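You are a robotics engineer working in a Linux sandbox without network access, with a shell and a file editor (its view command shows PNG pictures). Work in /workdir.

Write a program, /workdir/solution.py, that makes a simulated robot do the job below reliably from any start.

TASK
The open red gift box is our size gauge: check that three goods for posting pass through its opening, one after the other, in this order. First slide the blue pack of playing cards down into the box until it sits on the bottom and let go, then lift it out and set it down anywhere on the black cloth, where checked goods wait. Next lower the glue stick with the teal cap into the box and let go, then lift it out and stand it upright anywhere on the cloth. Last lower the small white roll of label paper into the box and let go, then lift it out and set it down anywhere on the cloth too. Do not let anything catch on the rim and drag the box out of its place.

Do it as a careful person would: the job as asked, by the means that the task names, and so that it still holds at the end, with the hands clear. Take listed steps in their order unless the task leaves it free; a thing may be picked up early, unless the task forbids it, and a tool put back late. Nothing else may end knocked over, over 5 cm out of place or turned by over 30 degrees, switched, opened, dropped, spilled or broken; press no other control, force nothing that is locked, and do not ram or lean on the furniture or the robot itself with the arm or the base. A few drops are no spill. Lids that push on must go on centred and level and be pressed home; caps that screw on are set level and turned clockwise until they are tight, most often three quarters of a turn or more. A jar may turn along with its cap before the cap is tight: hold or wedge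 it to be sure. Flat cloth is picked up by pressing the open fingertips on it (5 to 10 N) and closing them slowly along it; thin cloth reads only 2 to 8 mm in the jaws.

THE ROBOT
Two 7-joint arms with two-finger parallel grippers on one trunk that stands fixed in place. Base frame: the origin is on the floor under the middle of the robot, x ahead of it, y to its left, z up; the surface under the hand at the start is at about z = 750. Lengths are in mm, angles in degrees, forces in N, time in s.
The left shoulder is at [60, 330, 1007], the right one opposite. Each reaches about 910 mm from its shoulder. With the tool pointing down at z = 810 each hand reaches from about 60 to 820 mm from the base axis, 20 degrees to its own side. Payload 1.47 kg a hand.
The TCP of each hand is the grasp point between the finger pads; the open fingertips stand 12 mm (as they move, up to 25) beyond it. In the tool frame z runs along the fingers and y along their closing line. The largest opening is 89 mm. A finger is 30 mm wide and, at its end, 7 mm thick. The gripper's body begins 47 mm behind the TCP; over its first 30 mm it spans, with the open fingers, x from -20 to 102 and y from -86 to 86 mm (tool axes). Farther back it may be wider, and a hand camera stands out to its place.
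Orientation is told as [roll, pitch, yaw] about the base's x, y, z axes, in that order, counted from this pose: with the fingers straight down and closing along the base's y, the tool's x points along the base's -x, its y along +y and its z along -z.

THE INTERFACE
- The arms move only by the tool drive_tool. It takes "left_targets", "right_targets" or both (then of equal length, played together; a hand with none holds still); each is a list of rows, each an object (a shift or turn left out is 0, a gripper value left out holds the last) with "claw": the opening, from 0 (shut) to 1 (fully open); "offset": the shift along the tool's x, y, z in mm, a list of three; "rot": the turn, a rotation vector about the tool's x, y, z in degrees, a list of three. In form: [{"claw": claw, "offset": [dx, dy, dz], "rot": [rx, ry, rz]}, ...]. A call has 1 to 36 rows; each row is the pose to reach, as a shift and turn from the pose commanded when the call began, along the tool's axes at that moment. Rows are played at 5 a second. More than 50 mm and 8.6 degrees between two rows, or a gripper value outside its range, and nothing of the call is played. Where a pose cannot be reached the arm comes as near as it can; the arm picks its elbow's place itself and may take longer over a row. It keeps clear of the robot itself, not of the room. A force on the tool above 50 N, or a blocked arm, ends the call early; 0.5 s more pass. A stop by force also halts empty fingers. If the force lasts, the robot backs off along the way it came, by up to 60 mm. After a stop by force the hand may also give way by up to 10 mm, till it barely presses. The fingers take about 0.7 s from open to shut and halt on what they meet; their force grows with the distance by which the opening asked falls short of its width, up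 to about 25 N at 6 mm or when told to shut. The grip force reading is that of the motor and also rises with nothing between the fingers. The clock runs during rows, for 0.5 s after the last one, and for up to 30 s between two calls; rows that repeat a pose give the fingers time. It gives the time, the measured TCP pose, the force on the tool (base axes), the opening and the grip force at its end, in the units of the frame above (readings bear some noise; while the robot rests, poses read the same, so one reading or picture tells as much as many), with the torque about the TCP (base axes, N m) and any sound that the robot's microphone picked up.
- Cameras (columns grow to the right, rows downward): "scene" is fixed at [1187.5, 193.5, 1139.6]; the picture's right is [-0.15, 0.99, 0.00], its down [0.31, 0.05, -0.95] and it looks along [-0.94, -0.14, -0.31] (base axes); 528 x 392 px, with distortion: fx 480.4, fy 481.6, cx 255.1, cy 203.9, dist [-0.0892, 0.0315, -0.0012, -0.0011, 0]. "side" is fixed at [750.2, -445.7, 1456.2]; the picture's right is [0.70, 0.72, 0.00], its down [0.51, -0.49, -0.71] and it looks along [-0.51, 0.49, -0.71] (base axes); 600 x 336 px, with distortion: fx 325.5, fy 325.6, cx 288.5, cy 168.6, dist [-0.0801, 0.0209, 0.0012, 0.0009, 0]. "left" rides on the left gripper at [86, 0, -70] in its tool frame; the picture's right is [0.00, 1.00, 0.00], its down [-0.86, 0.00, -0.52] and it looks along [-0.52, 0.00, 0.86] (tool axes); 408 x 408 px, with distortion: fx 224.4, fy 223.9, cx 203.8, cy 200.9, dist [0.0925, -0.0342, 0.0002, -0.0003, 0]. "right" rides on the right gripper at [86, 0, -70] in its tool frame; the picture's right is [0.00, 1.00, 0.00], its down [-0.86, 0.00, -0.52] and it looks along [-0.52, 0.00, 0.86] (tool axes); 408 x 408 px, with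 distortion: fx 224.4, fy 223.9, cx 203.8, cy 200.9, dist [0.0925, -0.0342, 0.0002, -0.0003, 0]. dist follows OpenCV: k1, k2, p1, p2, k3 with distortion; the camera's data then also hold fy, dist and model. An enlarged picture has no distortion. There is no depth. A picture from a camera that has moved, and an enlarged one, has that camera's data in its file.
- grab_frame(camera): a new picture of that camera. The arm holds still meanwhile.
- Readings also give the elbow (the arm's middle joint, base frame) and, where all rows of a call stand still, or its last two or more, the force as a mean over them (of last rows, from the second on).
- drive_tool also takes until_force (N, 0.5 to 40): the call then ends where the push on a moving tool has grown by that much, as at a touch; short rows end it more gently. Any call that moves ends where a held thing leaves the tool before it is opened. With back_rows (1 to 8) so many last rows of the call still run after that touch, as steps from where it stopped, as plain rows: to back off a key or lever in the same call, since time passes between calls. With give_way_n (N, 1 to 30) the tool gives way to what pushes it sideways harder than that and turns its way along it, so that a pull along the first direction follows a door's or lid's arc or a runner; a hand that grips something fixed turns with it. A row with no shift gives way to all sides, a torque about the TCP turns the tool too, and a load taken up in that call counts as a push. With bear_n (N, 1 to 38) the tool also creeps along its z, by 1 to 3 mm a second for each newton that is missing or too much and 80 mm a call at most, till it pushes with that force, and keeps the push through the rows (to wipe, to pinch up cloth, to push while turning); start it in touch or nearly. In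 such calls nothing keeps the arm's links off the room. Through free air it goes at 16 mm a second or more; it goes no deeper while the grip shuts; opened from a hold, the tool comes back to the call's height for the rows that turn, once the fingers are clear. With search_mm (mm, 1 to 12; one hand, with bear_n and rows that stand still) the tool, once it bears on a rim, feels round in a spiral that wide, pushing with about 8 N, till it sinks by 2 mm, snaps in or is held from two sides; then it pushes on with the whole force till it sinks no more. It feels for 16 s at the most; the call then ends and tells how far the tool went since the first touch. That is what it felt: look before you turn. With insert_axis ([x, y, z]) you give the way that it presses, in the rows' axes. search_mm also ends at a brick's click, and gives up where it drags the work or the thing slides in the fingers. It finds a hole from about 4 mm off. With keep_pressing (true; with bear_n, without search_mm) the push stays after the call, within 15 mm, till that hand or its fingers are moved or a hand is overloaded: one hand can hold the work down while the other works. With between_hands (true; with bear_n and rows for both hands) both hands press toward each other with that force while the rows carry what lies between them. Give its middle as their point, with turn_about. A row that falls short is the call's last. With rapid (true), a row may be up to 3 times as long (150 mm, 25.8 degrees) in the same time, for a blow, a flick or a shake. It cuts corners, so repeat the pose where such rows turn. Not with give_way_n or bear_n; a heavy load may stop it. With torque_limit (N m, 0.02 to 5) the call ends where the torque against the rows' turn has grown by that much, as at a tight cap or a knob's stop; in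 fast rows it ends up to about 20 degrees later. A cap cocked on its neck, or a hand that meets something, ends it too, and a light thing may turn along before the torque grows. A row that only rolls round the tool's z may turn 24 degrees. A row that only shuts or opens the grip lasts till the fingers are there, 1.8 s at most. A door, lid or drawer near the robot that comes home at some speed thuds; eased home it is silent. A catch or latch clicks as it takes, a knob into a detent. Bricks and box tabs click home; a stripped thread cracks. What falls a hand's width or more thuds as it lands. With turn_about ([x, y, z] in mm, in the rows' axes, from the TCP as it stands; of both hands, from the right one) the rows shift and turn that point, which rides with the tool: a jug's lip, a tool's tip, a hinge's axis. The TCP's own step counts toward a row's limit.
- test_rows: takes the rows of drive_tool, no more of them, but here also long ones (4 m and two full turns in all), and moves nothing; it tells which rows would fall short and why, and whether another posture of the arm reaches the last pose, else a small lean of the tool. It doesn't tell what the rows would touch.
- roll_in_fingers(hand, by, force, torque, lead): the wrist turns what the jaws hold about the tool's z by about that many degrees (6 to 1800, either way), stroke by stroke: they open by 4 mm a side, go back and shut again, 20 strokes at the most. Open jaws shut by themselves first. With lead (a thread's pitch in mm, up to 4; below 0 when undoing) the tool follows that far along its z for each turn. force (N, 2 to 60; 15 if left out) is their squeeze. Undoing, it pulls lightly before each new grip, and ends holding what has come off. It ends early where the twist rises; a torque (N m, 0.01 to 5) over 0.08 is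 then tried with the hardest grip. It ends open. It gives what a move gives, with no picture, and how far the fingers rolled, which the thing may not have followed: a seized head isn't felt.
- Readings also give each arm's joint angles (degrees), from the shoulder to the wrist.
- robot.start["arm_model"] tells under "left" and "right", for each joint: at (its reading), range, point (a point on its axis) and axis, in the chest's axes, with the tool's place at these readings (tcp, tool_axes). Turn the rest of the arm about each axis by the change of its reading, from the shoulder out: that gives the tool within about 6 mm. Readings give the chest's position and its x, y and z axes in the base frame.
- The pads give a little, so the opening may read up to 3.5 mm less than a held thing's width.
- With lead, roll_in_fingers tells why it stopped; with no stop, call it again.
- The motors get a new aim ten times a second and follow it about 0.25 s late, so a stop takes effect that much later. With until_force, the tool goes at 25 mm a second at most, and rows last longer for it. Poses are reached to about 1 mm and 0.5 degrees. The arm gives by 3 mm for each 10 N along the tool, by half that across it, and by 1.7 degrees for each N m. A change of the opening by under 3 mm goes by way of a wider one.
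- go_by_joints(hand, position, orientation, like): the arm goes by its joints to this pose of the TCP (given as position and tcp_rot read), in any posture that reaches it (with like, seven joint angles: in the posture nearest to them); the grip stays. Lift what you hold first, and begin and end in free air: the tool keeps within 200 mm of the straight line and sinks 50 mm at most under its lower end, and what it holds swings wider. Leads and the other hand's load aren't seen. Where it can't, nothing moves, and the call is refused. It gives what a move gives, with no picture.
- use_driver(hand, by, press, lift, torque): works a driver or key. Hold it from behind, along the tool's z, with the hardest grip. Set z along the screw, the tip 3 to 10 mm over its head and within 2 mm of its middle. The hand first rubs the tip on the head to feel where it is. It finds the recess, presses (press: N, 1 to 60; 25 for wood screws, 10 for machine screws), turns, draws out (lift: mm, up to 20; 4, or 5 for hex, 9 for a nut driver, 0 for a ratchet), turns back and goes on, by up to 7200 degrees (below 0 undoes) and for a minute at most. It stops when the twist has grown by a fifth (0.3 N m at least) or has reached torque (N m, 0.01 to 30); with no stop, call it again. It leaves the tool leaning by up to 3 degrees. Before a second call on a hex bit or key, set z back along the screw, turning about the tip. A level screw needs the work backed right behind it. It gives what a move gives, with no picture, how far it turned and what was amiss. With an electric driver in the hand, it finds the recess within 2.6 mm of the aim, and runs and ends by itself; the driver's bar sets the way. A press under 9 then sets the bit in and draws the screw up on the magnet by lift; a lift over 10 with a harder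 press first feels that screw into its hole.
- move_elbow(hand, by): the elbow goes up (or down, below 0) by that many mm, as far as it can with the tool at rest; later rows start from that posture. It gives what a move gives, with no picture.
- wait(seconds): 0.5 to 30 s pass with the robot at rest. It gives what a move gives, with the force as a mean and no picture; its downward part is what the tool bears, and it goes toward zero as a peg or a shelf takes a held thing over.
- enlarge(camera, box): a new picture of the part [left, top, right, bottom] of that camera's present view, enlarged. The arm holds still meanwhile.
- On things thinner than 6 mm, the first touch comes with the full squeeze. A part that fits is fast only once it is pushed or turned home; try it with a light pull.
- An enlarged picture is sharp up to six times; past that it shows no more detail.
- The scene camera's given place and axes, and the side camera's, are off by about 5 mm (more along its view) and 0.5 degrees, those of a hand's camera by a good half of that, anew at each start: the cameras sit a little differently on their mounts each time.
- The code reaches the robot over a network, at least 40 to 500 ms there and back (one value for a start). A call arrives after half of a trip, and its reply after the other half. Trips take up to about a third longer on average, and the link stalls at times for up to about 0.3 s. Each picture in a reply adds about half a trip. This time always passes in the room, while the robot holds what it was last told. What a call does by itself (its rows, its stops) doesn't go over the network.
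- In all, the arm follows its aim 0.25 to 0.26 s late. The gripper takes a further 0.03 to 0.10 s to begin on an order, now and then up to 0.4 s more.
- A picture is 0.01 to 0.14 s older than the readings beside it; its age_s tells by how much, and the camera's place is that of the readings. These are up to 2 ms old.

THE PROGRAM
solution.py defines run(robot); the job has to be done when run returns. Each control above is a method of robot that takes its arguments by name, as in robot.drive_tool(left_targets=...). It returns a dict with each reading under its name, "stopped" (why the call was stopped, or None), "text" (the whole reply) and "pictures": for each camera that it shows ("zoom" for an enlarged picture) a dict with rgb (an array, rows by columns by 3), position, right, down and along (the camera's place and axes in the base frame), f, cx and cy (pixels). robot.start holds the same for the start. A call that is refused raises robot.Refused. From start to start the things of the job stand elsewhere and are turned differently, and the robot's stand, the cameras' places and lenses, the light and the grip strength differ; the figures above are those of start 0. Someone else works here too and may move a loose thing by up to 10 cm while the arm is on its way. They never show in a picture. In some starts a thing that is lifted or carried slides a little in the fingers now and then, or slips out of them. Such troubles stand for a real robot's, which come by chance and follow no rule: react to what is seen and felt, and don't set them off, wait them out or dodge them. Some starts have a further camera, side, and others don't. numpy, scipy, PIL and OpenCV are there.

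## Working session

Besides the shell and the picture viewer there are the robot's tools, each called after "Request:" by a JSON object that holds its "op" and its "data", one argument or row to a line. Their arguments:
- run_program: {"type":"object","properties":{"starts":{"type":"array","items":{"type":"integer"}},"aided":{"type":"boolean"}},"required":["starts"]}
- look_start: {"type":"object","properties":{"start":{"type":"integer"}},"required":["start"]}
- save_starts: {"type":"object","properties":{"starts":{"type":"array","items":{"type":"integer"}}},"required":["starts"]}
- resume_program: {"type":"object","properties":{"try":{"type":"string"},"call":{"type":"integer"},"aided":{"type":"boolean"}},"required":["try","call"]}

Start 0 reads:
clock: 0.0
left_position: [405.9, 222.6, 1076.0]
left_tcp_rot: [0.0, -0.1, 0.0]
left_wrist_force: [0.8, -0.1, -0.2]
left_moment: [-0.02, 0.03, -0.02]
left_gripper_width: 88.8
left_grip_force: 0.2
left_joint angles: [83.9, -39.1, -46.9, 119.6, -27.5, 89.5, -135.5]
left_elbow: [79.4, 492.6, 1255.7]
right_position: [376.4, -109.2, 1076.6]
right_tcp_rot: [0.0, 0.0, 0.0]
right_wrist_force: [0.3, -0.8, 0.0]
right_moment: [-0.01, 0.02, 0.03]
right_gripper_width: 88.9
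right_grip_force: 0.1
right_joint angles: [56.5, -19.1, -17.9, 117.2, -5.8, 81.1, -139.6]
right_elbow: [46.7, -377.5, 1300.2]
chest position: [0.1, 0.0, 1007.0]
chest axes: [[1.0, -0.0002, 0.0], [0.0002, 1.0, 0.0], [0.0, 0.0, 1.0]]
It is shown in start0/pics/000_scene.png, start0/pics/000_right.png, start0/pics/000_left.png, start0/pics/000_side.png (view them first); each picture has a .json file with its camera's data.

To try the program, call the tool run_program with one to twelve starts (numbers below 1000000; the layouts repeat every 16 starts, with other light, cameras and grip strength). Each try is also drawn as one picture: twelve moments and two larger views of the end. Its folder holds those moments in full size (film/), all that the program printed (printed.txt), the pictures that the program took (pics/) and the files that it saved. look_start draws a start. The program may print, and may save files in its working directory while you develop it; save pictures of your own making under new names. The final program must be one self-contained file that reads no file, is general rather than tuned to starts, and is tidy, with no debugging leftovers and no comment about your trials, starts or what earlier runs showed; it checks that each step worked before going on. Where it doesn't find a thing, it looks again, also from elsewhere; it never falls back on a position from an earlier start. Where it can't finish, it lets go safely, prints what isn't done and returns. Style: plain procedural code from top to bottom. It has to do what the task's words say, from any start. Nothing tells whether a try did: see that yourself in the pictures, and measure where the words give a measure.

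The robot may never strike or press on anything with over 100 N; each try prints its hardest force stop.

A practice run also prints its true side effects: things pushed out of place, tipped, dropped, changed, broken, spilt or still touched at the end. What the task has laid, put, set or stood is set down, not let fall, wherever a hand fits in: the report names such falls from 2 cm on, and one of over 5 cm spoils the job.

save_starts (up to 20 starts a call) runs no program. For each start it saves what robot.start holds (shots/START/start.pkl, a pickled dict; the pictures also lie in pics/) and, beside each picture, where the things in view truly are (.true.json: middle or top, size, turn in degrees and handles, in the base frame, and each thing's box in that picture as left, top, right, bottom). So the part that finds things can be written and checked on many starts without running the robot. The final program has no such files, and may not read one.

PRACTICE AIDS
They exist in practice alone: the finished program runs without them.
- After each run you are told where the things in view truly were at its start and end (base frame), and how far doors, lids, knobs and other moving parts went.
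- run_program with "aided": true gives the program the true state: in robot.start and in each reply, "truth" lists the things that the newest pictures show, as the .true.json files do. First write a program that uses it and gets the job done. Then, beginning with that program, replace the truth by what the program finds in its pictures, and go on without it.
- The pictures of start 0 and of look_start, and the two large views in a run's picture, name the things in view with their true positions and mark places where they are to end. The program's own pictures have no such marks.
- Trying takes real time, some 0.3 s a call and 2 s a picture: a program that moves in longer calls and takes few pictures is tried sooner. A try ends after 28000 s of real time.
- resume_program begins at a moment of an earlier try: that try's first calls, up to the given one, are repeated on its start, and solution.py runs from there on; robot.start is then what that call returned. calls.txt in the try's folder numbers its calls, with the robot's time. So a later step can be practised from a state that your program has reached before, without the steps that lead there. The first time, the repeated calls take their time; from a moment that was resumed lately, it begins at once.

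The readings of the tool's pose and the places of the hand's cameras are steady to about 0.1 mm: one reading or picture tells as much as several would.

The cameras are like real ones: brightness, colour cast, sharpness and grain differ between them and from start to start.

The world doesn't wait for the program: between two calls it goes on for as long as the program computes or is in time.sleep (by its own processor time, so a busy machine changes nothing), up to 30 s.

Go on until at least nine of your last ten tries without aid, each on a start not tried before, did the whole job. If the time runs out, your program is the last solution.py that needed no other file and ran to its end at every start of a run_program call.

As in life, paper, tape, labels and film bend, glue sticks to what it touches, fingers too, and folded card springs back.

```bash
cd /workdir; ls -laR . | head -60; cat start0/pics/*.json; nproc; python3 -c "import cv2, numpy, scipy; print(cv2.__version__, numpy.__version__, scipy.__version__)"
```

```text
.:
total 16
drwxr-xr-x  4 agent agent 4096 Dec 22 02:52 .
drwxr-xr-x 22 root  root  4096 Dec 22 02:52 ..
drwxr-xr-x  2 agent agent 4096 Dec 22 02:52 pics
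drwxr-xr-x  3 agent agent 4096 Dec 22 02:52 start0

./pics:
total 8
drwxr-xr-x 2 agent agent 4096 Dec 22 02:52 .
drwxr-xr-x 4 agent agent 4096 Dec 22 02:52 ..

./start0:
total 12
drwxr-xr-x 3 agent agent 4096 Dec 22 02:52 .
drwxr-xr-x 4 agent agent 4096 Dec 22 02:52 ..
drwxr-xr-x 2 agent agent 4096 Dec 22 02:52 pics

./start0/pics:
total 1024
drwxr-xr-x 2 agent agent   4096 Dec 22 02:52 .
drwxr-xr-x 3 agent agent   4096 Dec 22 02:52 ..
-rw-r--r-- 1 agent agent    271 Jan  1  1970 000_left.json
-rw-r--r-- 1 agent agent 238093 Jan  1  1970 000_left.png
-rw-r--r-- 1 agent agent    272 Jan  1  1970 000_right.json
-rw-r--r-- 1 agent agent 235078 Jan  1  1970 000_right.png
-rw-r--r-- 1 agent agent    275 Jan  1  1970 000_scene.json
-rw-r--r-- 1 agent agent 262372 Jan  1  1970 000_scene.png
-rw-r--r-- 1 agent agent    274 Jan  1  1970 000_side.json
-rw-r--r-- 1 agent agent 276174 Jan  1  1970 000_side.png
{"position": [319.5, 221.6, 1145.8], "right": [-0.001, 1.0, 0.0008], "down": [0.8556, 0.0004, 0.5176], "along": [0.5176, 0.0012, -0.8556], "f": 224.4, "cx": 203.8, "cy": 200.9, "fy": 223.9, "dist": [0.0925, -0.0342, 0.0002, -0.0003, 0], "model": "radial", "age_s": 0.054}{"position": [289.4, -109.1, 1145.4], "right": [-0.0007, 1.0, 0.001], "down": [0.8565, 0.0001, 0.5161], "along": [0.5161, 0.0012, -0.8565], "f": 224.4, "cx": 203.8, "cy": 200.9, "fy": 223.9, "dist": [0.0925, -0.0342, 0.0002, -0.0003, 0], "model": "radial", "age_s": 0.047}{"position": [1187.5, 193.5, 1139.6], "right": [-0.1514, 0.9885, 0.0], "down": [0.3068, 0.047, -0.9506], "along": [-0.9396, -0.1439, -0.3104], "f": 480.4, "cx": 255.1, "cy": 203.9, "fy": 481.6, "dist": [-0.0892, 0.0315, -0.0012, -0.0011, 0], "model": "radial", "age_s": 0.12}{"position": [750.2, -445.7, 1456.2], "right": [0.6964, 0.7177, 0.0], "down":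 [0.5077, -0.4926, -0.7069], "along": [-0.5073, 0.4922, -0.7073], "f": 325.5, "cx": 288.5, "cy": 168.6, "fy": 325.6, "dist": [-0.0801, 0.0209, 0.0012, 0.0009, 0], "model": "radial", "age_s": 0.112}2
4.12.0 2.3.5 1.16.1
```

View /workdir/start0/pics/000_scene.png

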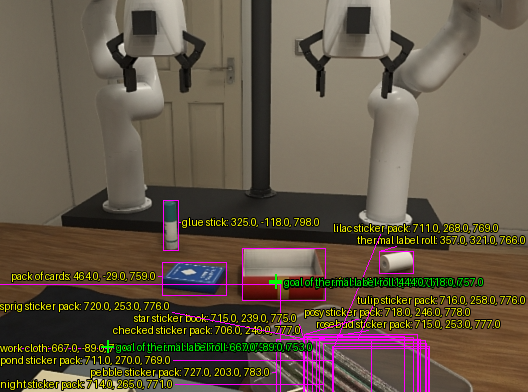

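View /workdir/start0/pics/000_right.png

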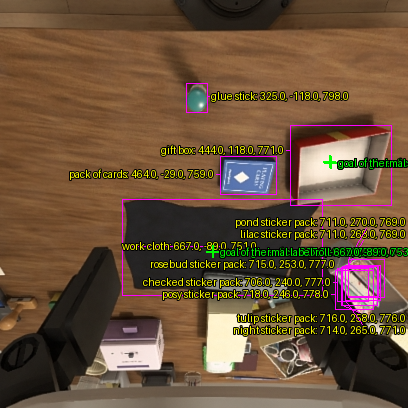

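View /workdir/start0/pics/000_left.png

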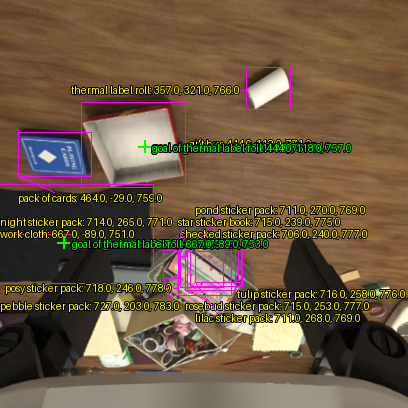

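View /workdir/start0/pics/000_side.png

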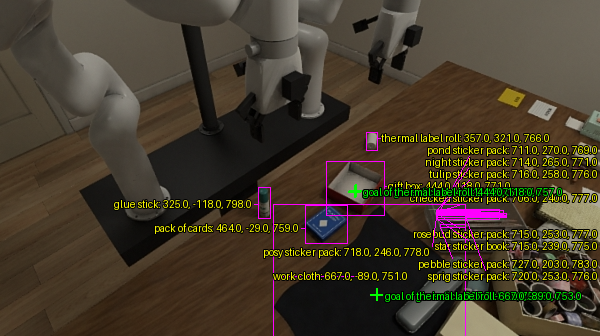

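Request:
{"op": "save_starts", "data": {
  "starts": [0,1,2,3,4,5,6,7,8,9,10,11,12,13,14,15]
}}

```text
shots/0: start.pkl, pics/000_scene.true.json, pics/000_right.true.json, pics/000_left.true.json, pics/000_side.true.json
shots/1: start.pkl, pics/000_scene.true.json, pics/000_right.true.json, pics/000_left.true.json, pics/000_side.true.json
shots/2: start.pkl, pics/000_scene.true.json, pics/000_right.true.json, pics/000_left.true.json, pics/000_side.true.json
shots/3: start.pkl, pics/000_scene.true.json, pics/000_right.true.json, pics/000_left.true.json, pics/000_side.true.json
shots/4: start.pkl, pics/000_scene.true.json, pics/000_right.true.json, pics/000_left.true.json, pics/000_side.true.json
shots/5: start.pkl, pics/000_scene.true.json, pics/000_right.true.json, pics/000_left.true.json, pics/000_side.true.json
shots/6: start.pkl, pics/000_scene.true.json, pics/000_right.true.json, pics/000_left.true.json, pics/000_side.true.json
shots/7: start.pkl, pics/000_scene.true.json, pics/000_right.true.json, pics/000_left.true.json, pics/000_side.true.json
shots/8: start.pkl, pics/000_scene.true.json, pics/000_right.true.json, pics/000_left.true.json, pics/000_side.true.json
shots/9: start.pkl, pics/000_scene.true.json, pics/000_right.true.json, pics/000_left.true.json, pics/000_side.true.json
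shots/10: start.pkl, pics/000_scene.true.json, pics/000_right.true.json, pics/000_left.true.json, pics/000_side.true.json
shots/11: start.pkl, pics/000_scene.true.json, pics/000_right.true.json, pics/000_left.true.json, pics/000_side.true.json
shots/12: start.pkl, pics/000_scene.true.json, pics/000_right.true.json, pics/000_left.true.json, pics/000_side.true.json
shots/13: start.pkl, pics/000_scene.true.json, pics/000_right.true.json, pics/000_left.true.json, pics/000_side.true.json
shots/14: start.pkl, pics/000_scene.true.json, pics/000_right.true.json, pics/000_left.true.json, pics/000_side.true.json
shots/15: start.pkl, pics/000_scene.true.json, pics/000_right.true.json, pics/000_left.true.json, pics/000_side.true.json
```

```bash
cd /workdir; ls shots/0 shots/0/pics; cat shots/0/pics/000_right.true.json | head -c 5000; echo; python3 -c "
import pickle
s=pickle.load(open('shots/0/start.pkl','rb'))
for k,v in s.items():
    if k=='pictures':
        for c,p in v.items(): print(c,{kk:(vv.shape if hasattr(vv,'shape') else vv) for kk,vv in p.items()})
    else: print(k,repr(v))
"
```

```text
shots/0:
pics
start.pkl

shots/0/pics:
000_left.json
000_left.png
000_left.true.json
000_right.json
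000_right.png
000_right.true.json
000_scene.json
000_scene.png
000_scene.true.json
000_side.json
000_side.png
000_side.true.json
{"time_s": 0.0, "things": [{"name": "pack of cards", "centre": [464.0, -29.0, 759.0], "size": [66.0, 92.0, 19.0], "yaw": -4.0, "tilt": 0, "foot_top_z": [750.0, 769.0], "box": [220, 156, 276, 194]}, {"name": "gift box", "top": [444.0, 118.0, 754.0], "size": [124.0, 104.0], "yaw": 100.0}, {"name": "work cloth", "centre": [667.0, -89.0, 751.0], "corners": [[790.0, 105.0, 751.0], [528.0, 127.0, 753.0], [528.0, -274.0, 754.0], [792.0, -293.0, 751.0]], "top_z": 755.0, "box": [122, 199, 322, 295]}, {"name": "glue stick", "centre": [325.0, -118.0, 798.0], "size": [25.0, 24.0, 97.0], "yaw": 27.0, "tilt": 0, "foot_top_z": [750.0, 847.0], "box": [186, 83, 207, 112]}, {"name": "gift box", "centre": [444.0, 118.0, 771.0], "size": [131.0, 111.0, 42.0], "yaw": 100.0, "tilt": 0, "foot_top_z": [750.0, 792.0], "box": [290, 125, 391, 205]}, {"name": "thermal label roll", "centre": [357.0, 321.0, 766.0], "size": [52.0, 31.0, 31.0], "yaw": -59.0, "tilt": 0, "foot_top_z": [750.0, 781.0]}, {"name": "checked sticker pack", "centre": [706.0, 240.0, 777.0], "size": [135.0, 65.0, 1.0], "yaw": -135.0, "tilt": 47, "foot_top_z": [753.0, 801.0], "box": [337, 268, 368, 301]}, {"name": "rosebud sticker pack", "centre": [715.0, 253.0, 777.0], "size": [145.0, 64.0, 1.0], "yaw": -135.0, "tilt": 47, "foot_top_z": [753.0, 801.0], "box": [341, 267, 373, 305]}, {"name": "star sticker book", "centre": [715.0, 239.0, 775.0], "size": [150.0, 55.0, 7.0], "yaw": -135.0, "tilt": 48, "foot_top_z": [753.0, 798.0]}, {"name": "posy sticker pack", "centre": [718.0, 246.0, 778.0], "size": [165.0, 68.0, 1.0], "yaw": -135.0, "tilt": 47, "foot_top_z": [753.0, 804.0], "box": [335, 270, 373, 309]}, {"name":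 "tulip sticker pack", "centre": [716.0, 258.0, 776.0], "size": [150.0, 61.0, 1.0], "yaw": -135.0, "tilt": 47, "foot_top_z": [753.0, 799.0], "box": [342, 266, 377, 305]}, {"name": "pebble sticker pack", "centre": [727.0, 203.0, 783.0], "size": [125.0, 79.0, 1.0], "yaw": -135.0, "tilt": 48, "foot_top_z": [753.0, 812.0]}, {"name": "night sticker pack", "centre": [714.0, 265.0, 771.0], "size": [165.0, 48.0, 2.0], "yaw": -135.0, "tilt": 47, "foot_top_z": [753.0, 789.0], "box": [345, 265, 380, 300]}, {"name": "lilac sticker pack", "centre": [711.0, 268.0, 769.0], "size": [140.0, 43.0, 1.0], "yaw": -135.0, "tilt": 47, "foot_top_z": [753.0, 785.0], "box": [348, 265, 378, 296]}, {"name": "pond sticker pack", "centre": [711.0, 270.0, 769.0], "size": [150.0, 41.0, 1.0], "yaw": -135.0, "tilt": 47, "foot_top_z": [753.0, 784.0], "box": [348, 259, 384, 297]}, {"name": "sprig sticker pack", "centre": [720.0, 253.0, 776.0], "size": [160.0, 62.0, 1.0], "yaw": -135.0, "tilt": 47, "foot_top_z": [753.0, 799.0]}]}
stopped None
text 'clock: 0.0\nleft_position: [405.9, 222.6, 1076.0]\nleft_tcp_rot: [0.0, -0.1, 0.0]\nleft_wrist_force: [0.8, -0.1, -0.2]\nleft_moment: [-0.02, 0.03, -0.02]\nleft_gripper_width: 88.8\nleft_grip_force: 0.2\nleft_joint angles: [83.9, -39.1, -46.9, 119.6, -27.5, 89.5, -135.5]\nleft_elbow: [79.4, 492.6, 1255.7]\nright_position: [376.4, -109.2, 1076.6]\nright_tcp_rot: [0.0, 0.0, 0.0]\nright_wrist_force: [0.3, -0.8, 0.0]\nright_moment: [-0.01, 0.02, 0.03]\nright_gripper_width: 88.9\nright_grip_force: 0.1\nright_joint angles: [56.5, -19.1, -17.9, 117.2, -5.8, 81.1, -139.6]\nright_elbow: [46.7, -377.5, 1300.2]\nchest position: [0.1, 0.0, 1007.0]\nchest axes: [[1.0, -0.0002, 0.0], [0.0002, 1.0, 0.0], [0.0, 0.0, 1.0]]'
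clock 0.0
left_position [405.9, 222.6, 1076.0]
left_tcp_rot [0.0, -0.1, 0.0]
left_wrist_force [0.8, -0.1, -0.2]
left_moment [-0.02, 0.03, -0.02]
left_gripper_width 88.8
left_grip_force 0.2
left_joint angles [83.9, -39.1, -46.9, 119.6, -27.5, 89.5, -135.5]
left_elbow [79.4, 492.6, 1255.7]
right_position [376.4, -109.2, 1076.6]
right_tcp_rot [0.0, 0.0, 0.0]
right_wrist_force [0.3, -0.8, 0.0]
right_moment [-0.01, 0.02, 0.03]
right_gripper_width 88.9
right_grip_force 0.1
right_joint angles [56.5, -19.1, -17.9, 117.2, -5.8, 81.1, -139.6]
right_elbow [46.7, -377.5, 1300.2]
chest position [0.1, 0.0, 1007.0]
chest axes [[1.0, -0.0002, 0.0], [0.0002, 1.0, 0.0], [0.0, 0.0, 1.0]]
scene {'position': (3,), 'right': (3,), 'down': (3,), 'along': (3,), 'f': 480.4, 'cx': 255.1, 'cy': 203.9, 'fy': 481.6, 'dist': (5,), 'model': 'radial', 'age_s': 0.12, 'rgb': (392, 528, 3)}
right {'position': (3,), 'right': (3,), 'down': (3,), 'along': (3,), 'f': 224.4, 'cx': 203.8, 'cy': 200.9, 'fy': 223.9, 'dist': (5,), 'model': 'radial', 'age_s': 0.047, 'rgb': (408, 408, 3)}
left {'position': (3,), 'right': (3,), 'down': (3,), 'along': (3,), 'f': 224.4, 'cx': 203.8, 'cy': 200.9, 'fy': 223.9, 'dist': (5,), 'model': 'radial', 'age_s': 0.054, 'rgb': (408, 408, 3)}
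side {'position': (3,), 'right': (3,), 'down': (3,), 'along': (3,), 'f': 325.5, 'cx': 288.5, 'cy': 168.6, 'fy': 325.6, 'dist': (5,), 'model': 'radial', 'age_s': 0.112, 'rgb': (336, 600, 3)}
arm_model {'left': {'at': [83.87, -39.15, -46.92, 119.6, -27.52, 89.5, -135.54], 'range': [[-175.0, 175.0], [-116.0, 118.0], [-175.0, 175.0], [-3.0, 181.0], [-175.0, 175.0], [-95.0, 178.0], [-175.0, 175.0]], 'point': [[60.0, 330.0, 0.0], [60.0, 330.0, 0.0], [40.2, 513.9, 227.2], [81.3, 490.4, 249.9], [351.3, 275.7, 315.9], [351.3, 275.7, 315.9], [405.6, 222.5, 218.9]], 'axis': [[0.0, 0.0, -1.0], [0.9943, 0.1068, 0.0], [0.0674, -0.6277, -0.7755], [0.6187, 0.6361, -0.4611], [-0.7139, 0.7002, 0.008], [0.7002, 0.714, 0.001], [-0.0012, -0.0003, 1.0]], 'slides': [False, False, False, False, False, False, False], 'tcp': [405.8, 222.5, 69.1], 'tool_axes': [[-1.0, -0.0003, -0.0012], [-0.0003, 1.0, 0.0003], [0.0012, 0.0003, -1.0]]}, 'right': {'at': [56.47, -19.1, -17.89, 117.17, -5.82, 81.13, -139.59], 'range': [[-175.0, 175.0], [-116.0, 118.0], [-175.0, 175.0], [-3.0, 181.0], [-175.0, 175.0], [-95.0, 178.0], [-175.0, 175.0]], 'point': [[60.0, -330.0, 0.0], [60.0, -330.0, 0.0], [7.0, -409.9, 276.9], [46.6, -379.5, 293.2], [318.4, -158.4, 316.5], [318.4, -158.4, 316.5], [376.2, -109.2, 219.5]], 'axis': [[0.0, 0.0, 1.0], [-0.8336, 0.5524, 0.0], [-0.1808, -0.2728, 0.9449], [-0.6329, 0.7677, 0.1005], [0.7523, 0.6404, -0.1545], [-0.6481, 0.7615, 0.0004], [-0.0005, 0.0001, -1.0]], 'slides': [False, False, False, False, False, False, False], 'tcp': [376.2, -109.1, 69.7], 'tool_axes': [[-1.0, 0.0002, 0.0005], [0.0002, 1.0, 0.0001], [-0.0005, 0.0001, -1.0]]}}
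```

```bash
cd /workdir; mkdir -p tools out; cat > tools/truth.py <<'E'
import json,glob,pickle
def truth(s):
    d={}
    for f in sorted(glob.glob(f'/workdir/shots/{s}/pics/*.true.json')):
        for t in json.load(open(f))['things']:
            n=t['name']
            if 'top' in t: n+=' floor'
            d.setdefault(n,t)
    return d
def start(s):
    return pickle.load(open(f'/workdir/shots/{s}/start.pkl','rb'))
E
python3 -c "
import sys; sys.path.insert(0,'tools')
from truth import *
for s in range(16):
    d=truth(s); st=start(s)
    print('---',s,st['left_position'],st['left_tcp_rot'],st['right_position'],st['right_tcp_rot'],st['chest position'],list(st['pictures']), [ (k,p['rgb'].shape) for k,p in st['pictures'].items()])
    for n,t in d.items():
        if 'sticker' in n: continue
        print('  ',n,{k:v for k,v in t.items() if k not in('name','box')})
"
python3 -c "
import sys; sys.path.insert(0,'tools')
from truth import *
import numpy as np, cv2
for g in range(4):
    rows=[]
    for s in range(4*g,4*g+4):
        st=start(s)
        ims=[cv2.resize(st['pictures'][c]['rgb'],None,fx=408/st['pictures'][c]['rgb'].shape[0],fy=408/st['pictures'][c]['rgb'].shape[0]) for c in ('right','left','scene')]
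        r=np.hstack(ims); r=np.pad(r,((0,0),(0,max(0,1500-r.shape[1])),(0,0)))[:,:1500]
        rows.append(r)
    cv2.imwrite(f'out/starts{g}.png',np.vstack(rows)[:,:,::-1])
"
```

```text
--- 0 [405.9, 222.6, 1076.0] [0.0, -0.1, 0.0] [376.4, -109.2, 1076.6] [0.0, 0.0, 0.0] [0.1, 0.0, 1007.0] ['scene', 'right', 'left', 'side'] [('scene', (392, 528, 3)), ('right', (408, 408, 3)), ('left', (408, 408, 3)), ('side', (336, 600, 3))]
   pack of cards {'centre': [464.0, -29.0, 759.0], 'size': [66.0, 92.0, 19.0], 'yaw': -4.0, 'tilt': 0, 'foot_top_z': [750.0, 769.0]}
   gift box floor {'top': [444.0, 118.0, 754.0], 'size': [124.0, 104.0], 'yaw': 100.0}
   work cloth {'centre': [667.0, -89.0, 751.0], 'corners': [[790.0, 105.0, 751.0], [528.0, 127.0, 753.0], [528.0, -274.0, 754.0], [792.0, -293.0, 751.0]], 'top_z': 755.0}
   glue stick {'centre': [325.0, -118.0, 798.0], 'size': [25.0, 24.0, 97.0], 'yaw': 27.0, 'tilt': 0, 'foot_top_z': [750.0, 847.0]}
   gift box {'centre': [444.0, 118.0, 771.0], 'size': [131.0, 111.0, 42.0], 'yaw': 100.0, 'tilt': 0, 'foot_top_z': [750.0, 792.0]}
   thermal label roll {'centre': [357.0, 321.0, 766.0], 'size': [52.0, 31.0, 31.0], 'yaw': -59.0, 'tilt': 0, 'foot_top_z': [750.0, 781.0]}
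--- 1 [382.1, 261.3, 1113.0] [0.0, 0.1, 0.0] [433.6, -162.5, 1074.5] [0.0, -0.1, -0.1] [-0.1, -0.1, 1007.0] ['scene', 'right', 'left', 'side'] [('scene', (392, 528, 3)), ('right', (408, 408, 3)), ('left', (408, 408, 3)), ('side', (336, 600, 3))]
   pack of cards {'centre': [382.0, -39.0, 759.0], 'size': [66.0, 92.0, 19.0], 'yaw': 54.0, 'tilt': 0, 'foot_top_z': [750.0, 769.0]}
   gift box floor {'top': [308.0, 127.0, 754.0], 'size': [124.0, 104.0], 'yaw': -155.0}
   work cloth {'centre': [667.0, -139.0, 751.0], 'corners': [[790.0, 55.0, 751.0], [528.0, 77.0, 753.0], [528.0, -324.0, 754.0], [792.0, -343.0, 751.0]], 'top_z': 755.0}
   glue stick {'centre': [296.0, -52.0, 798.0], 'size': [25.0, 24.0, 97.0], 'yaw': -104.0, 'tilt': 0, 'foot_top_z': [750.0, 847.0]}
   gift box {'centre': [308.0, 127.0, 771.0], 'size': [131.0, 111.0, 42.0], 'yaw': -155.0, 'tilt': 0, 'foot_top_z': [750.0, 792.0]}
   thermal label roll {'centre': [357.0, 442.0, 766.0], 'size': [52.0, 31.0, 31.0], 'yaw': 122.0, 'tilt': 0, 'foot_top_z': [750.0, 781.0]}
--- 2 [432.4, 165.5, 1060.0] [0.0, 0.0, 0.0] [361.1, -151.8, 1092.3] [0.0, 0.0, 0.0] [-0.2, -0.1, 1007.1] ['scene', 'right', 'left', 'side'] [('scene', (392, 528, 3)), ('right', (408, 408, 3)), ('left', (408, 408, 3)), ('side', (336, 600, 3))]
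   pack of cards {'centre': [406.0, -133.0, 759.0], 'size': [66.0, 92.0, 19.0], 'yaw': 105.0, 'tilt': 0, 'foot_top_z': [750.0, 769.0]}
   gift box floor {'top': [449.0, 61.0, 754.0], 'size': [124.0, 104.0], 'yaw': -166.0}
   work cloth {'centre': [717.0, -139.0, 751.0], 'corners': [[840.0, 55.0, 751.0], [578.0, 77.0, 753.0], [578.0, -324.0, 754.0], [842.0, -343.0, 751.0]], 'top_z': 755.0}
   glue stick {'centre': [459.0, -382.0, 798.0], 'size': [25.0, 24.0, 97.0], 'yaw': -49.0, 'tilt': 0, 'foot_top_z': [750.0, 847.0]}
   gift box {'centre': [449.0, 61.0, 771.0], 'size': [131.0, 111.0, 42.0], 'yaw': -166.0, 'tilt': 0, 'foot_top_z': [750.0, 792.0]}
   thermal label roll {'centre': [541.0, 271.0, 766.0], 'size': [52.0, 31.0, 31.0], 'yaw': -33.0, 'tilt': 0, 'foot_top_z': [750.0, 781.0]}
--- 3 [439.3, 145.8, 1044.3] [0.0, 0.0, 0.0] [432.4, -165.2, 1036.7] [0.0, 0.0, 0.0] [0.1, 0.1, 1007.0] ['scene', 'right', 'left', 'side'] [('scene', (392, 528, 3)), ('right', (408, 408, 3)), ('left', (408, 408, 3)), ('side', (336, 600, 3))]
   pack of cards {'centre': [386.0, -247.0, 759.0], 'size': [66.0, 92.0, 19.0], 'yaw': -136.0, 'tilt': 0, 'foot_top_z': [750.0, 769.0]}
   gift box floor {'top': [412.0, 39.0, 754.0], 'size': [124.0, 104.0], 'yaw': 10.0}
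   work cloth {'centre': [717.0, -189.0, 751.0], 'corners': [[840.0, 5.0, 751.0], [578.0, 27.0, 753.0], [578.0, -374.0, 754.0], [842.0, -393.0, 751.0]], 'top_z': 755.0}
   glue stick {'centre': [354.0, -152.0, 798.0], 'size': [25.0, 24.0, 97.0], 'yaw': 124.0, 'tilt': 0, 'foot_top_z': [750.0, 847.0]}
   gift box {'centre': [412.0, 39.0, 771.0], 'size': [131.0, 111.0, 42.0], 'yaw': 10.0, 'tilt': 0, 'foot_top_z': [750.0, 792.0]}
   thermal label roll {'centre': [407.0, 441.0, 766.0], 'size': [52.0, 31.0, 31.0], 'yaw': -99.0, 'tilt': 0, 'foot_top_z': [750.0, 781.0]}
--- 4 [447.5, 117.7, 1008.1] [0.0, 0.0, 0.0] [413.0, -209.0, 1085.8] [0.0, 0.0, 0.0] [0.1, -0.1, 1006.9] ['scene', 'right', 'left', 'side'] [('scene', (392, 528, 3)), ('right', (408, 408, 3)), ('left', (408, 408, 3)), ('side', (336, 600, 3))]
   pack of cards {'centre': [400.0, 2.0, 759.0], 'size': [66.0, 92.0, 19.0], 'yaw': -107.0, 'tilt': 0, 'foot_top_z': [750.0, 769.0]}
   gift box floor {'top': [459.0, 142.0, 754.0], 'size': [124.0, 104.0], 'yaw': 71.0}
   work cloth {'centre': [667.0, -189.0, 751.0], 'corners': [[790.0, 5.0, 751.0], [528.0, 27.0, 753.0], [528.0, -374.0, 754.0], [792.0, -393.0, 751.0]], 'top_z': 755.0}
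   glue stick {'centre': [378.0, -498.0, 798.0], 'size': [25.0, 24.0, 97.0], 'yaw': 27.0, 'tilt': 0, 'foot_top_z': [750.0, 847.0]}
   gift box {'centre': [459.0, 142.0, 771.0], 'size': [131.0, 111.0, 42.0], 'yaw': 71.0, 'tilt': 0, 'foot_top_z': [750.0, 792.0]}
   thermal label roll {'centre': [289.0, 136.0, 766.0], 'size': [52.0, 31.0, 31.0], 'yaw': -66.0, 'tilt': 0, 'foot_top_z': [750.0, 781.0]}
--- 5 [372.6, 274.6, 1089.6] [0.0, 0.0, 0.0] [379.0, -98.6, 1088.6] [0.0, 0.0, 0.0] [-0.0, 0.1, 1007.1] ['scene', 'right', 'left', 'side'] [('scene', (392, 528, 3)), ('right', (408, 408, 3)), ('left', (408, 408, 3)), ('side', (336, 600, 3))]
   pack of cards {'centre': [246.0, 16.0, 759.0], 'size': [66.0, 92.0, 19.0], 'yaw': -77.0, 'tilt': 0, 'foot_top_z': [750.0, 769.0]}
   gift box floor {'top': [387.0, 194.0, 754.0], 'size': [124.0, 104.0], 'yaw': 168.0}
   work cloth {'centre': [617.0, -89.0, 751.0], 'corners': [[740.0, 105.0, 751.0], [478.0, 127.0, 753.0], [478.0, -274.0, 754.0], [742.0, -293.0, 751.0]], 'top_z': 755.0}
   glue stick {'centre': [322.0, -80.0, 798.0], 'size': [25.0, 24.0, 97.0], 'yaw': -70.0, 'tilt': 0, 'foot_top_z': [750.0, 847.0]}
   gift box {'centre': [387.0, 194.0, 771.0], 'size': [131.0, 111.0, 42.0], 'yaw': 168.0, 'tilt': 0, 'foot_top_z': [750.0, 792.0]}
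   thermal label roll {'centre': [297.0, 313.0, 766.0], 'size': [52.0, 31.0, 31.0], 'yaw': 48.0, 'tilt': 0, 'foot_top_z': [750.0, 781.0]}
--- 6 [375.1, 112.3, 1081.9] [0.0, 0.0, 0.0] [431.0, -168.0, 1017.2] [0.0, 0.0, 0.0] [0.1, 0.1, 1007.0] ['scene', 'right', 'left', 'side'] [('scene', (392, 528, 3)), ('right', (408, 408, 3)), ('left', (408, 408, 3)), ('side', (336, 600, 3))]
   pack of cards {'centre': [411.0, -112.0, 759.0], 'size': [66.0, 92.0, 19.0], 'yaw': 115.0, 'tilt': 0, 'foot_top_z': [750.0, 769.0]}
   gift box floor {'top': [463.0, 74.0, 754.0], 'size': [124.0, 104.0], 'yaw': 171.0}
   work cloth {'centre': [717.0, -189.0, 751.0], 'corners': [[840.0, 5.0, 751.0], [578.0, 27.0, 753.0], [578.0, -374.0, 754.0], [842.0, -393.0, 751.0]], 'top_z': 755.0}
   glue stick {'centre': [394.0, -229.0, 798.0], 'size': [25.0, 24.0, 97.0], 'yaw': 79.0, 'tilt': 0, 'foot_top_z': [750.0, 847.0]}
   gift box {'centre': [463.0, 74.0, 771.0], 'size': [131.0, 111.0, 42.0], 'yaw': 171.0, 'tilt': 0, 'foot_top_z': [750.0, 792.0]}
   thermal label roll {'centre': [353.0, 410.0, 766.0], 'size': [52.0, 31.0, 31.0], 'yaw': -95.0, 'tilt': 0, 'foot_top_z': [750.0, 781.0]}
--- 7 [432.9, 163.7, 1035.5] [0.0, 0.0, 0.0] [411.6, -211.3, 1091.7] [0.0, 0.0, 0.0] [0.0, -0.1, 1007.1] ['scene', 'right', 'left', 'side'] [('scene', (392, 528, 3)), ('right', (408, 408, 3)), ('left', (408, 408, 3)), ('side', (336, 600, 3))]
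   pack of cards {'centre': [455.0, -193.0, 759.0], 'size': [66.0, 92.0, 19.0], 'yaw': 55.0, 'tilt': 0, 'foot_top_z': [750.0, 769.0]}
   gift box floor {'top': [313.0, 60.0, 754.0], 'size': [124.0, 104.0], 'yaw': 30.0}
   work cloth {'centre': [667.0, -139.0, 751.0], 'corners': [[790.0, 55.0, 751.0], [528.0, 77.0, 753.0], [528.0, -324.0, 754.0], [792.0, -343.0, 751.0]], 'top_z': 755.0}
   glue stick {'centre': [320.0, -336.0, 798.0], 'size': [25.0, 24.0, 97.0], 'yaw': -106.0, 'tilt': 0, 'foot_top_z': [750.0, 847.0]}
   gift box {'centre': [313.0, 60.0, 771.0], 'size': [131.0, 111.0, 42.0], 'yaw': 30.0, 'tilt': 0, 'foot_top_z': [750.0, 792.0]}
   thermal label roll {'centre': [337.0, 174.0, 766.0], 'size': [52.0, 31.0, 31.0], 'yaw': -10.0, 'tilt': 0, 'foot_top_z': [750.0, 781.0]}
--- 8 [352.7, 170.0, 1109.5] [0.0, 0.0, 0.0] [416.5, -201.9, 1090.0] [0.0, 0.0, 0.0] [-0.3, 0.1, 1007.0] ['scene', 'right', 'left', 'side'] [('scene', (392, 528, 3)), ('right', (408, 408, 3)), ('left', (408, 408, 3)), ('side', (336, 600, 3))]
   pack of cards {'centre': [457.0, -300.0, 759.0], 'size': [66.0, 92.0, 19.0], 'yaw': -59.0, 'tilt': 0, 'foot_top_z': [750.0, 769.0]}
   gift box floor {'top': [491.0, 147.0, 754.0], 'size': [124.0, 104.0], 'yaw': 93.0}
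   work cloth {'centre': [667.0, -189.0, 751.0], 'corners': [[790.0, 5.0, 751.0], [528.0, 27.0, 753.0], [528.0, -374.0, 754.0], [792.0, -393.0, 751.0]], 'top_z': 755.0}
   glue stick {'centre': [301.0, -91.0, 798.0], 'size': [25.0, 24.0, 97.0], 'yaw': 11.0, 'tilt': 0, 'foot_top_z': [750.0, 847.0]}
   gift box {'centre': [491.0, 147.0, 771.0], 'size': [131.0, 111.0, 42.0], 'yaw': 93.0, 'tilt': 0, 'foot_top_z': [750.0, 792.0]}
   thermal label roll {'centre': [380.0, 159.0, 766.0], 'size': [52.0, 31.0, 31.0], 'yaw': -32.0, 'tilt': 0, 'foot_top_z': [750.0, 781.0]}
--- 9 [390.2, 248.4, 1080.9] [0.0, 0.0, 0.0] [368.6, -132.2, 1098.6] [0.0, 0.0, 0.0] [0.0, 0.1, 1007.1] ['scene', 'right', 'left', 'side'] [('scene', (392, 528, 3)), ('right', (408, 408, 3)), ('left', (408, 408, 3)), ('side', (336, 600, 3))]
   pack of cards {'centre': [389.0, -237.0, 759.0], 'size': [66.0, 92.0, 19.0], 'yaw': 69.0, 'tilt': 0, 'foot_top_z': [750.0, 769.0]}
   gift box floor {'top': [538.0, 305.0, 754.0], 'size': [124.0, 104.0], 'yaw': -12.0}
   work cloth {'centre': [767.0, -139.0, 751.0], 'corners': [[890.0, 55.0, 751.0], [628.0, 77.0, 753.0], [628.0, -324.0, 754.0], [892.0, -343.0, 751.0]], 'top_z': 755.0}
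   glue stick {'centre': [581.0, -340.0, 798.0], 'size': [25.0, 24.0, 97.0], 'yaw': 156.0, 'tilt': 0, 'foot_top_z': [750.0, 847.0]}
   gift box {'centre': [538.0, 305.0, 771.0], 'size': [131.0, 111.0, 42.0], 'yaw': -12.0, 'tilt': 0, 'foot_top_z': [750.0, 792.0]}
   thermal label roll {'centre': [507.0, 430.0, 766.0], 'size': [52.0, 31.0, 31.0], 'yaw': -6.0, 'tilt': 0, 'foot_top_z': [750.0, 781.0]}
--- 10 [375.7, 111.2, 1064.1] [0.0, 0.0, 0.0] [395.4, -240.7, 1041.6] [0.0, -0.1, -0.1] [-0.0, 0.1, 1006.9] ['scene', 'right', 'left', 'side'] [('scene', (392, 528, 3)), ('right', (408, 408, 3)), ('left', (408, 408, 3)), ('side', (336, 600, 3))]
   pack of cards {'centre': [453.0, -255.0, 759.0], 'size': [66.0, 92.0, 19.0], 'yaw': 35.0, 'tilt': 0, 'foot_top_z': [750.0, 769.0]}
   gift box floor {'top': [409.0, 71.0, 754.0], 'size': [124.0, 104.0], 'yaw': -64.0}
   work cloth {'centre': [717.0, -189.0, 751.0], 'corners': [[840.0, 5.0, 751.0], [578.0, 27.0, 753.0], [578.0, -374.0, 754.0], [842.0, -393.0, 751.0]], 'top_z': 755.0}
   glue stick {'centre': [349.0, -211.0, 798.0], 'size': [25.0, 24.0, 97.0], 'yaw': 53.0, 'tilt': 0, 'foot_top_z': [750.0, 847.0]}
   gift box {'centre': [409.0, 71.0, 771.0], 'size': [131.0, 111.0, 42.0], 'yaw': -64.0, 'tilt': 0, 'foot_top_z': [750.0, 792.0]}
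   thermal label roll {'centre': [456.0, 431.0, 766.0], 'size': [52.0, 31.0, 31.0], 'yaw': 103.0, 'tilt': 0, 'foot_top_z': [750.0, 781.0]}
--- 11 [447.4, 239.3, 1006.5] [0.0, 0.0, 0.0] [428.7, -174.6, 1015.4] [0.0, 0.0, 0.0] [-0.0, -0.0, 1007.0] ['scene', 'right', 'left', 'side'] [('scene', (392, 528, 3)), ('right', (408, 408, 3)), ('left', (408, 408, 3)), ('side', (336, 600, 3))]
   pack of cards {'centre': [322.0, -67.0, 759.0], 'size': [66.0, 92.0, 19.0], 'yaw': -159.0, 'tilt': 0, 'foot_top_z': [750.0, 769.0]}
   gift box floor {'top': [462.0, 162.0, 754.0], 'size': [124.0, 104.0], 'yaw': -85.0}
   work cloth {'centre': [667.0, -139.0, 751.0], 'corners': [[790.0, 55.0, 751.0], [528.0, 77.0, 753.0], [528.0, -324.0, 754.0], [792.0, -343.0, 751.0]], 'top_z': 755.0}
   glue stick {'centre': [289.0, -391.0, 798.0], 'size': [25.0, 24.0, 97.0], 'yaw': 40.0, 'tilt': 0, 'foot_top_z': [750.0, 847.0]}
   gift box {'centre': [462.0, 162.0, 771.0], 'size': [131.0, 111.0, 42.0], 'yaw': -85.0, 'tilt': 0, 'foot_top_z': [750.0, 792.0]}
   thermal label roll {'centre': [488.0, 445.0, 766.0], 'size': [52.0, 31.0, 31.0], 'yaw': 8.0, 'tilt': 0, 'foot_top_z': [750.0, 781.0]}
--- 12 [427.7, 177.0, 1069.2] [0.0, 0.0, 0.0] [408.0, -218.5, 1044.2] [0.0, -0.1, -0.1] [0.2, 0.0, 1006.9] ['scene', 'right', 'left', 'side'] [('scene', (392, 528, 3)), ('right', (408, 408, 3)), ('left', (408, 408, 3)), ('side', (336, 600, 3))]
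   pack of cards {'centre': [352.0, -163.0, 759.0], 'size': [66.0, 92.0, 19.0], 'yaw': -38.0, 'tilt': 0, 'foot_top_z': [750.0, 769.0]}
   gift box floor {'top': [353.0, 115.0, 754.0], 'size': [124.0, 104.0], 'yaw': 59.0}
   work cloth {'centre': [667.0, -139.0, 751.0], 'corners': [[790.0, 55.0, 751.0], [528.0, 77.0, 753.0], [528.0, -324.0, 754.0], [792.0, -343.0, 751.0]], 'top_z': 755.0}
   glue stick {'centre': [397.0, -391.0, 798.0], 'size': [25.0, 24.0, 97.0], 'yaw': 16.0, 'tilt': 0, 'foot_top_z': [750.0, 847.0]}
   gift box {'centre': [353.0, 115.0, 771.0], 'size': [131.0, 111.0, 42.0], 'yaw': 59.0, 'tilt': 0, 'foot_top_z': [750.0, 792.0]}
   thermal label roll {'centre': [345.0, 508.0, 766.0], 'size': [52.0, 31.0, 31.0], 'yaw': -42.0, 'tilt': 0, 'foot_top_z': [750.0, 781.0]}
--- 13 [441.7, 137.6, 1054.0] [0.0, 0.0, 0.0] [402.5, -228.3, 1104.2] [0.0, 0.0, 0.0] [0.0, 0.2, 1007.0] ['scene', 'right', 'left', 'side'] [('scene', (392, 528, 3)), ('right', (408, 408, 3)), ('left', (408, 408, 3)), ('side', (336, 600, 3))]
   pack of cards {'centre': [462.0, -88.0, 759.0], 'size': [66.0, 92.0, 19.0], 'yaw': -83.0, 'tilt': 0, 'foot_top_z': [750.0, 769.0]}
   gift box floor {'top': [387.0, 50.0, 754.0], 'size': [124.0, 104.0], 'yaw': 22.0}
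   work cloth {'centre': [667.0, -139.0, 751.0], 'corners': [[790.0, 55.0, 751.0], [528.0, 77.0, 753.0], [528.0, -324.0, 754.0], [792.0, -343.0, 751.0]], 'top_z': 755.0}
   glue stick {'centre': [343.0, -168.0, 798.0], 'size': [25.0, 24.0, 97.0], 'yaw': 87.0, 'tilt': 0, 'foot_top_z': [750.0, 847.0]}
   gift box {'centre': [387.0, 50.0, 771.0], 'size': [131.0, 111.0, 42.0], 'yaw': 22.0, 'tilt': 0, 'foot_top_z': [750.0, 792.0]}
   thermal label roll {'centre': [451.0, 253.0, 766.0], 'size': [52.0, 31.0, 31.0], 'yaw': -128.0, 'tilt': 0, 'foot_top_z': [750.0, 781.0]}
--- 14 [434.6, 159.3, 1048.2] [0.0, 0.0, 0.0] [362.2, -148.9, 1112.8] [0.0, 0.0, 0.0] [0.0, -0.0, 1007.3] ['scene', 'right', 'left', 'side'] [('scene', (392, 528, 3)), ('right', (408, 408, 3)), ('left', (408, 408, 3)), ('side', (336, 600, 3))]
   pack of cards {'centre': [457.0, -67.0, 759.0], 'size': [66.0, 92.0, 19.0], 'yaw': 167.0, 'tilt': 0, 'foot_top_z': [750.0, 769.0]}
   gift box floor {'top': [498.0, 77.0, 754.0], 'size': [124.0, 104.0], 'yaw': 76.0}
   work cloth {'centre': [717.0, -139.0, 751.0], 'corners': [[840.0, 55.0, 751.0], [578.0, 77.0, 753.0], [578.0, -323.0, 754.0], [842.0, -343.0, 751.0]], 'top_z': 755.0}
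   glue stick {'centre': [485.0, -401.0, 798.0], 'size': [25.0, 24.0, 97.0], 'yaw': 98.0, 'tilt': 0, 'foot_top_z': [750.0, 847.0]}
   gift box {'centre': [498.0, 77.0, 771.0], 'size': [131.0, 111.0, 42.0], 'yaw': 76.0, 'tilt': 0, 'foot_top_z': [750.0, 792.0]}
   thermal label roll {'centre': [446.0, 505.0, 766.0], 'size': [52.0, 31.0, 31.0], 'yaw': 170.0, 'tilt': 0, 'foot_top_z': [750.0, 781.0]}
--- 15 [351.5, 301.4, 1102.5] [0.0, 0.0, 0.0] [388.1, -50.3, 1094.7] [0.0, 0.0, 0.0] [-0.0, -0.2, 1007.0] ['scene', 'right', 'left', 'side'] [('scene', (392, 528, 3)), ('right', (408, 408, 3)), ('left', (408, 408, 3)), ('side', (336, 600, 3))]
   pack of cards {'centre': [268.0, -70.0, 759.0], 'size': [66.0, 92.0, 19.0], 'yaw': -21.0, 'tilt': 0, 'foot_top_z': [750.0, 769.0]}
   gift box floor {'top': [445.0, 218.0, 754.0], 'size': [124.0, 104.0], 'yaw': 166.0}
   work cloth {'centre': [617.0, -89.0, 751.0], 'corners': [[740.0, 105.0, 751.0], [478.0, 127.0, 753.0], [478.0, -274.0, 754.0], [742.0, -293.0, 751.0]], 'top_z': 755.0}
   glue stick {'centre': [445.0, -18.0, 798.0], 'size': [25.0, 24.0, 97.0], 'yaw': -75.0, 'tilt': 0, 'foot_top_z': [750.0, 847.0]}
   gift box {'centre': [445.0, 218.0, 771.0], 'size': [131.0, 111.0, 42.0], 'yaw': 166.0, 'tilt': 0, 'foot_top_z': [750.0, 792.0]}
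   thermal label roll {'centre': [351.0, 500.0, 766.0], 'size': [52.0, 31.0, 31.0], 'yaw': 107.0, 'tilt': 0, 'foot_top_z': [750.0, 781.0]}
```

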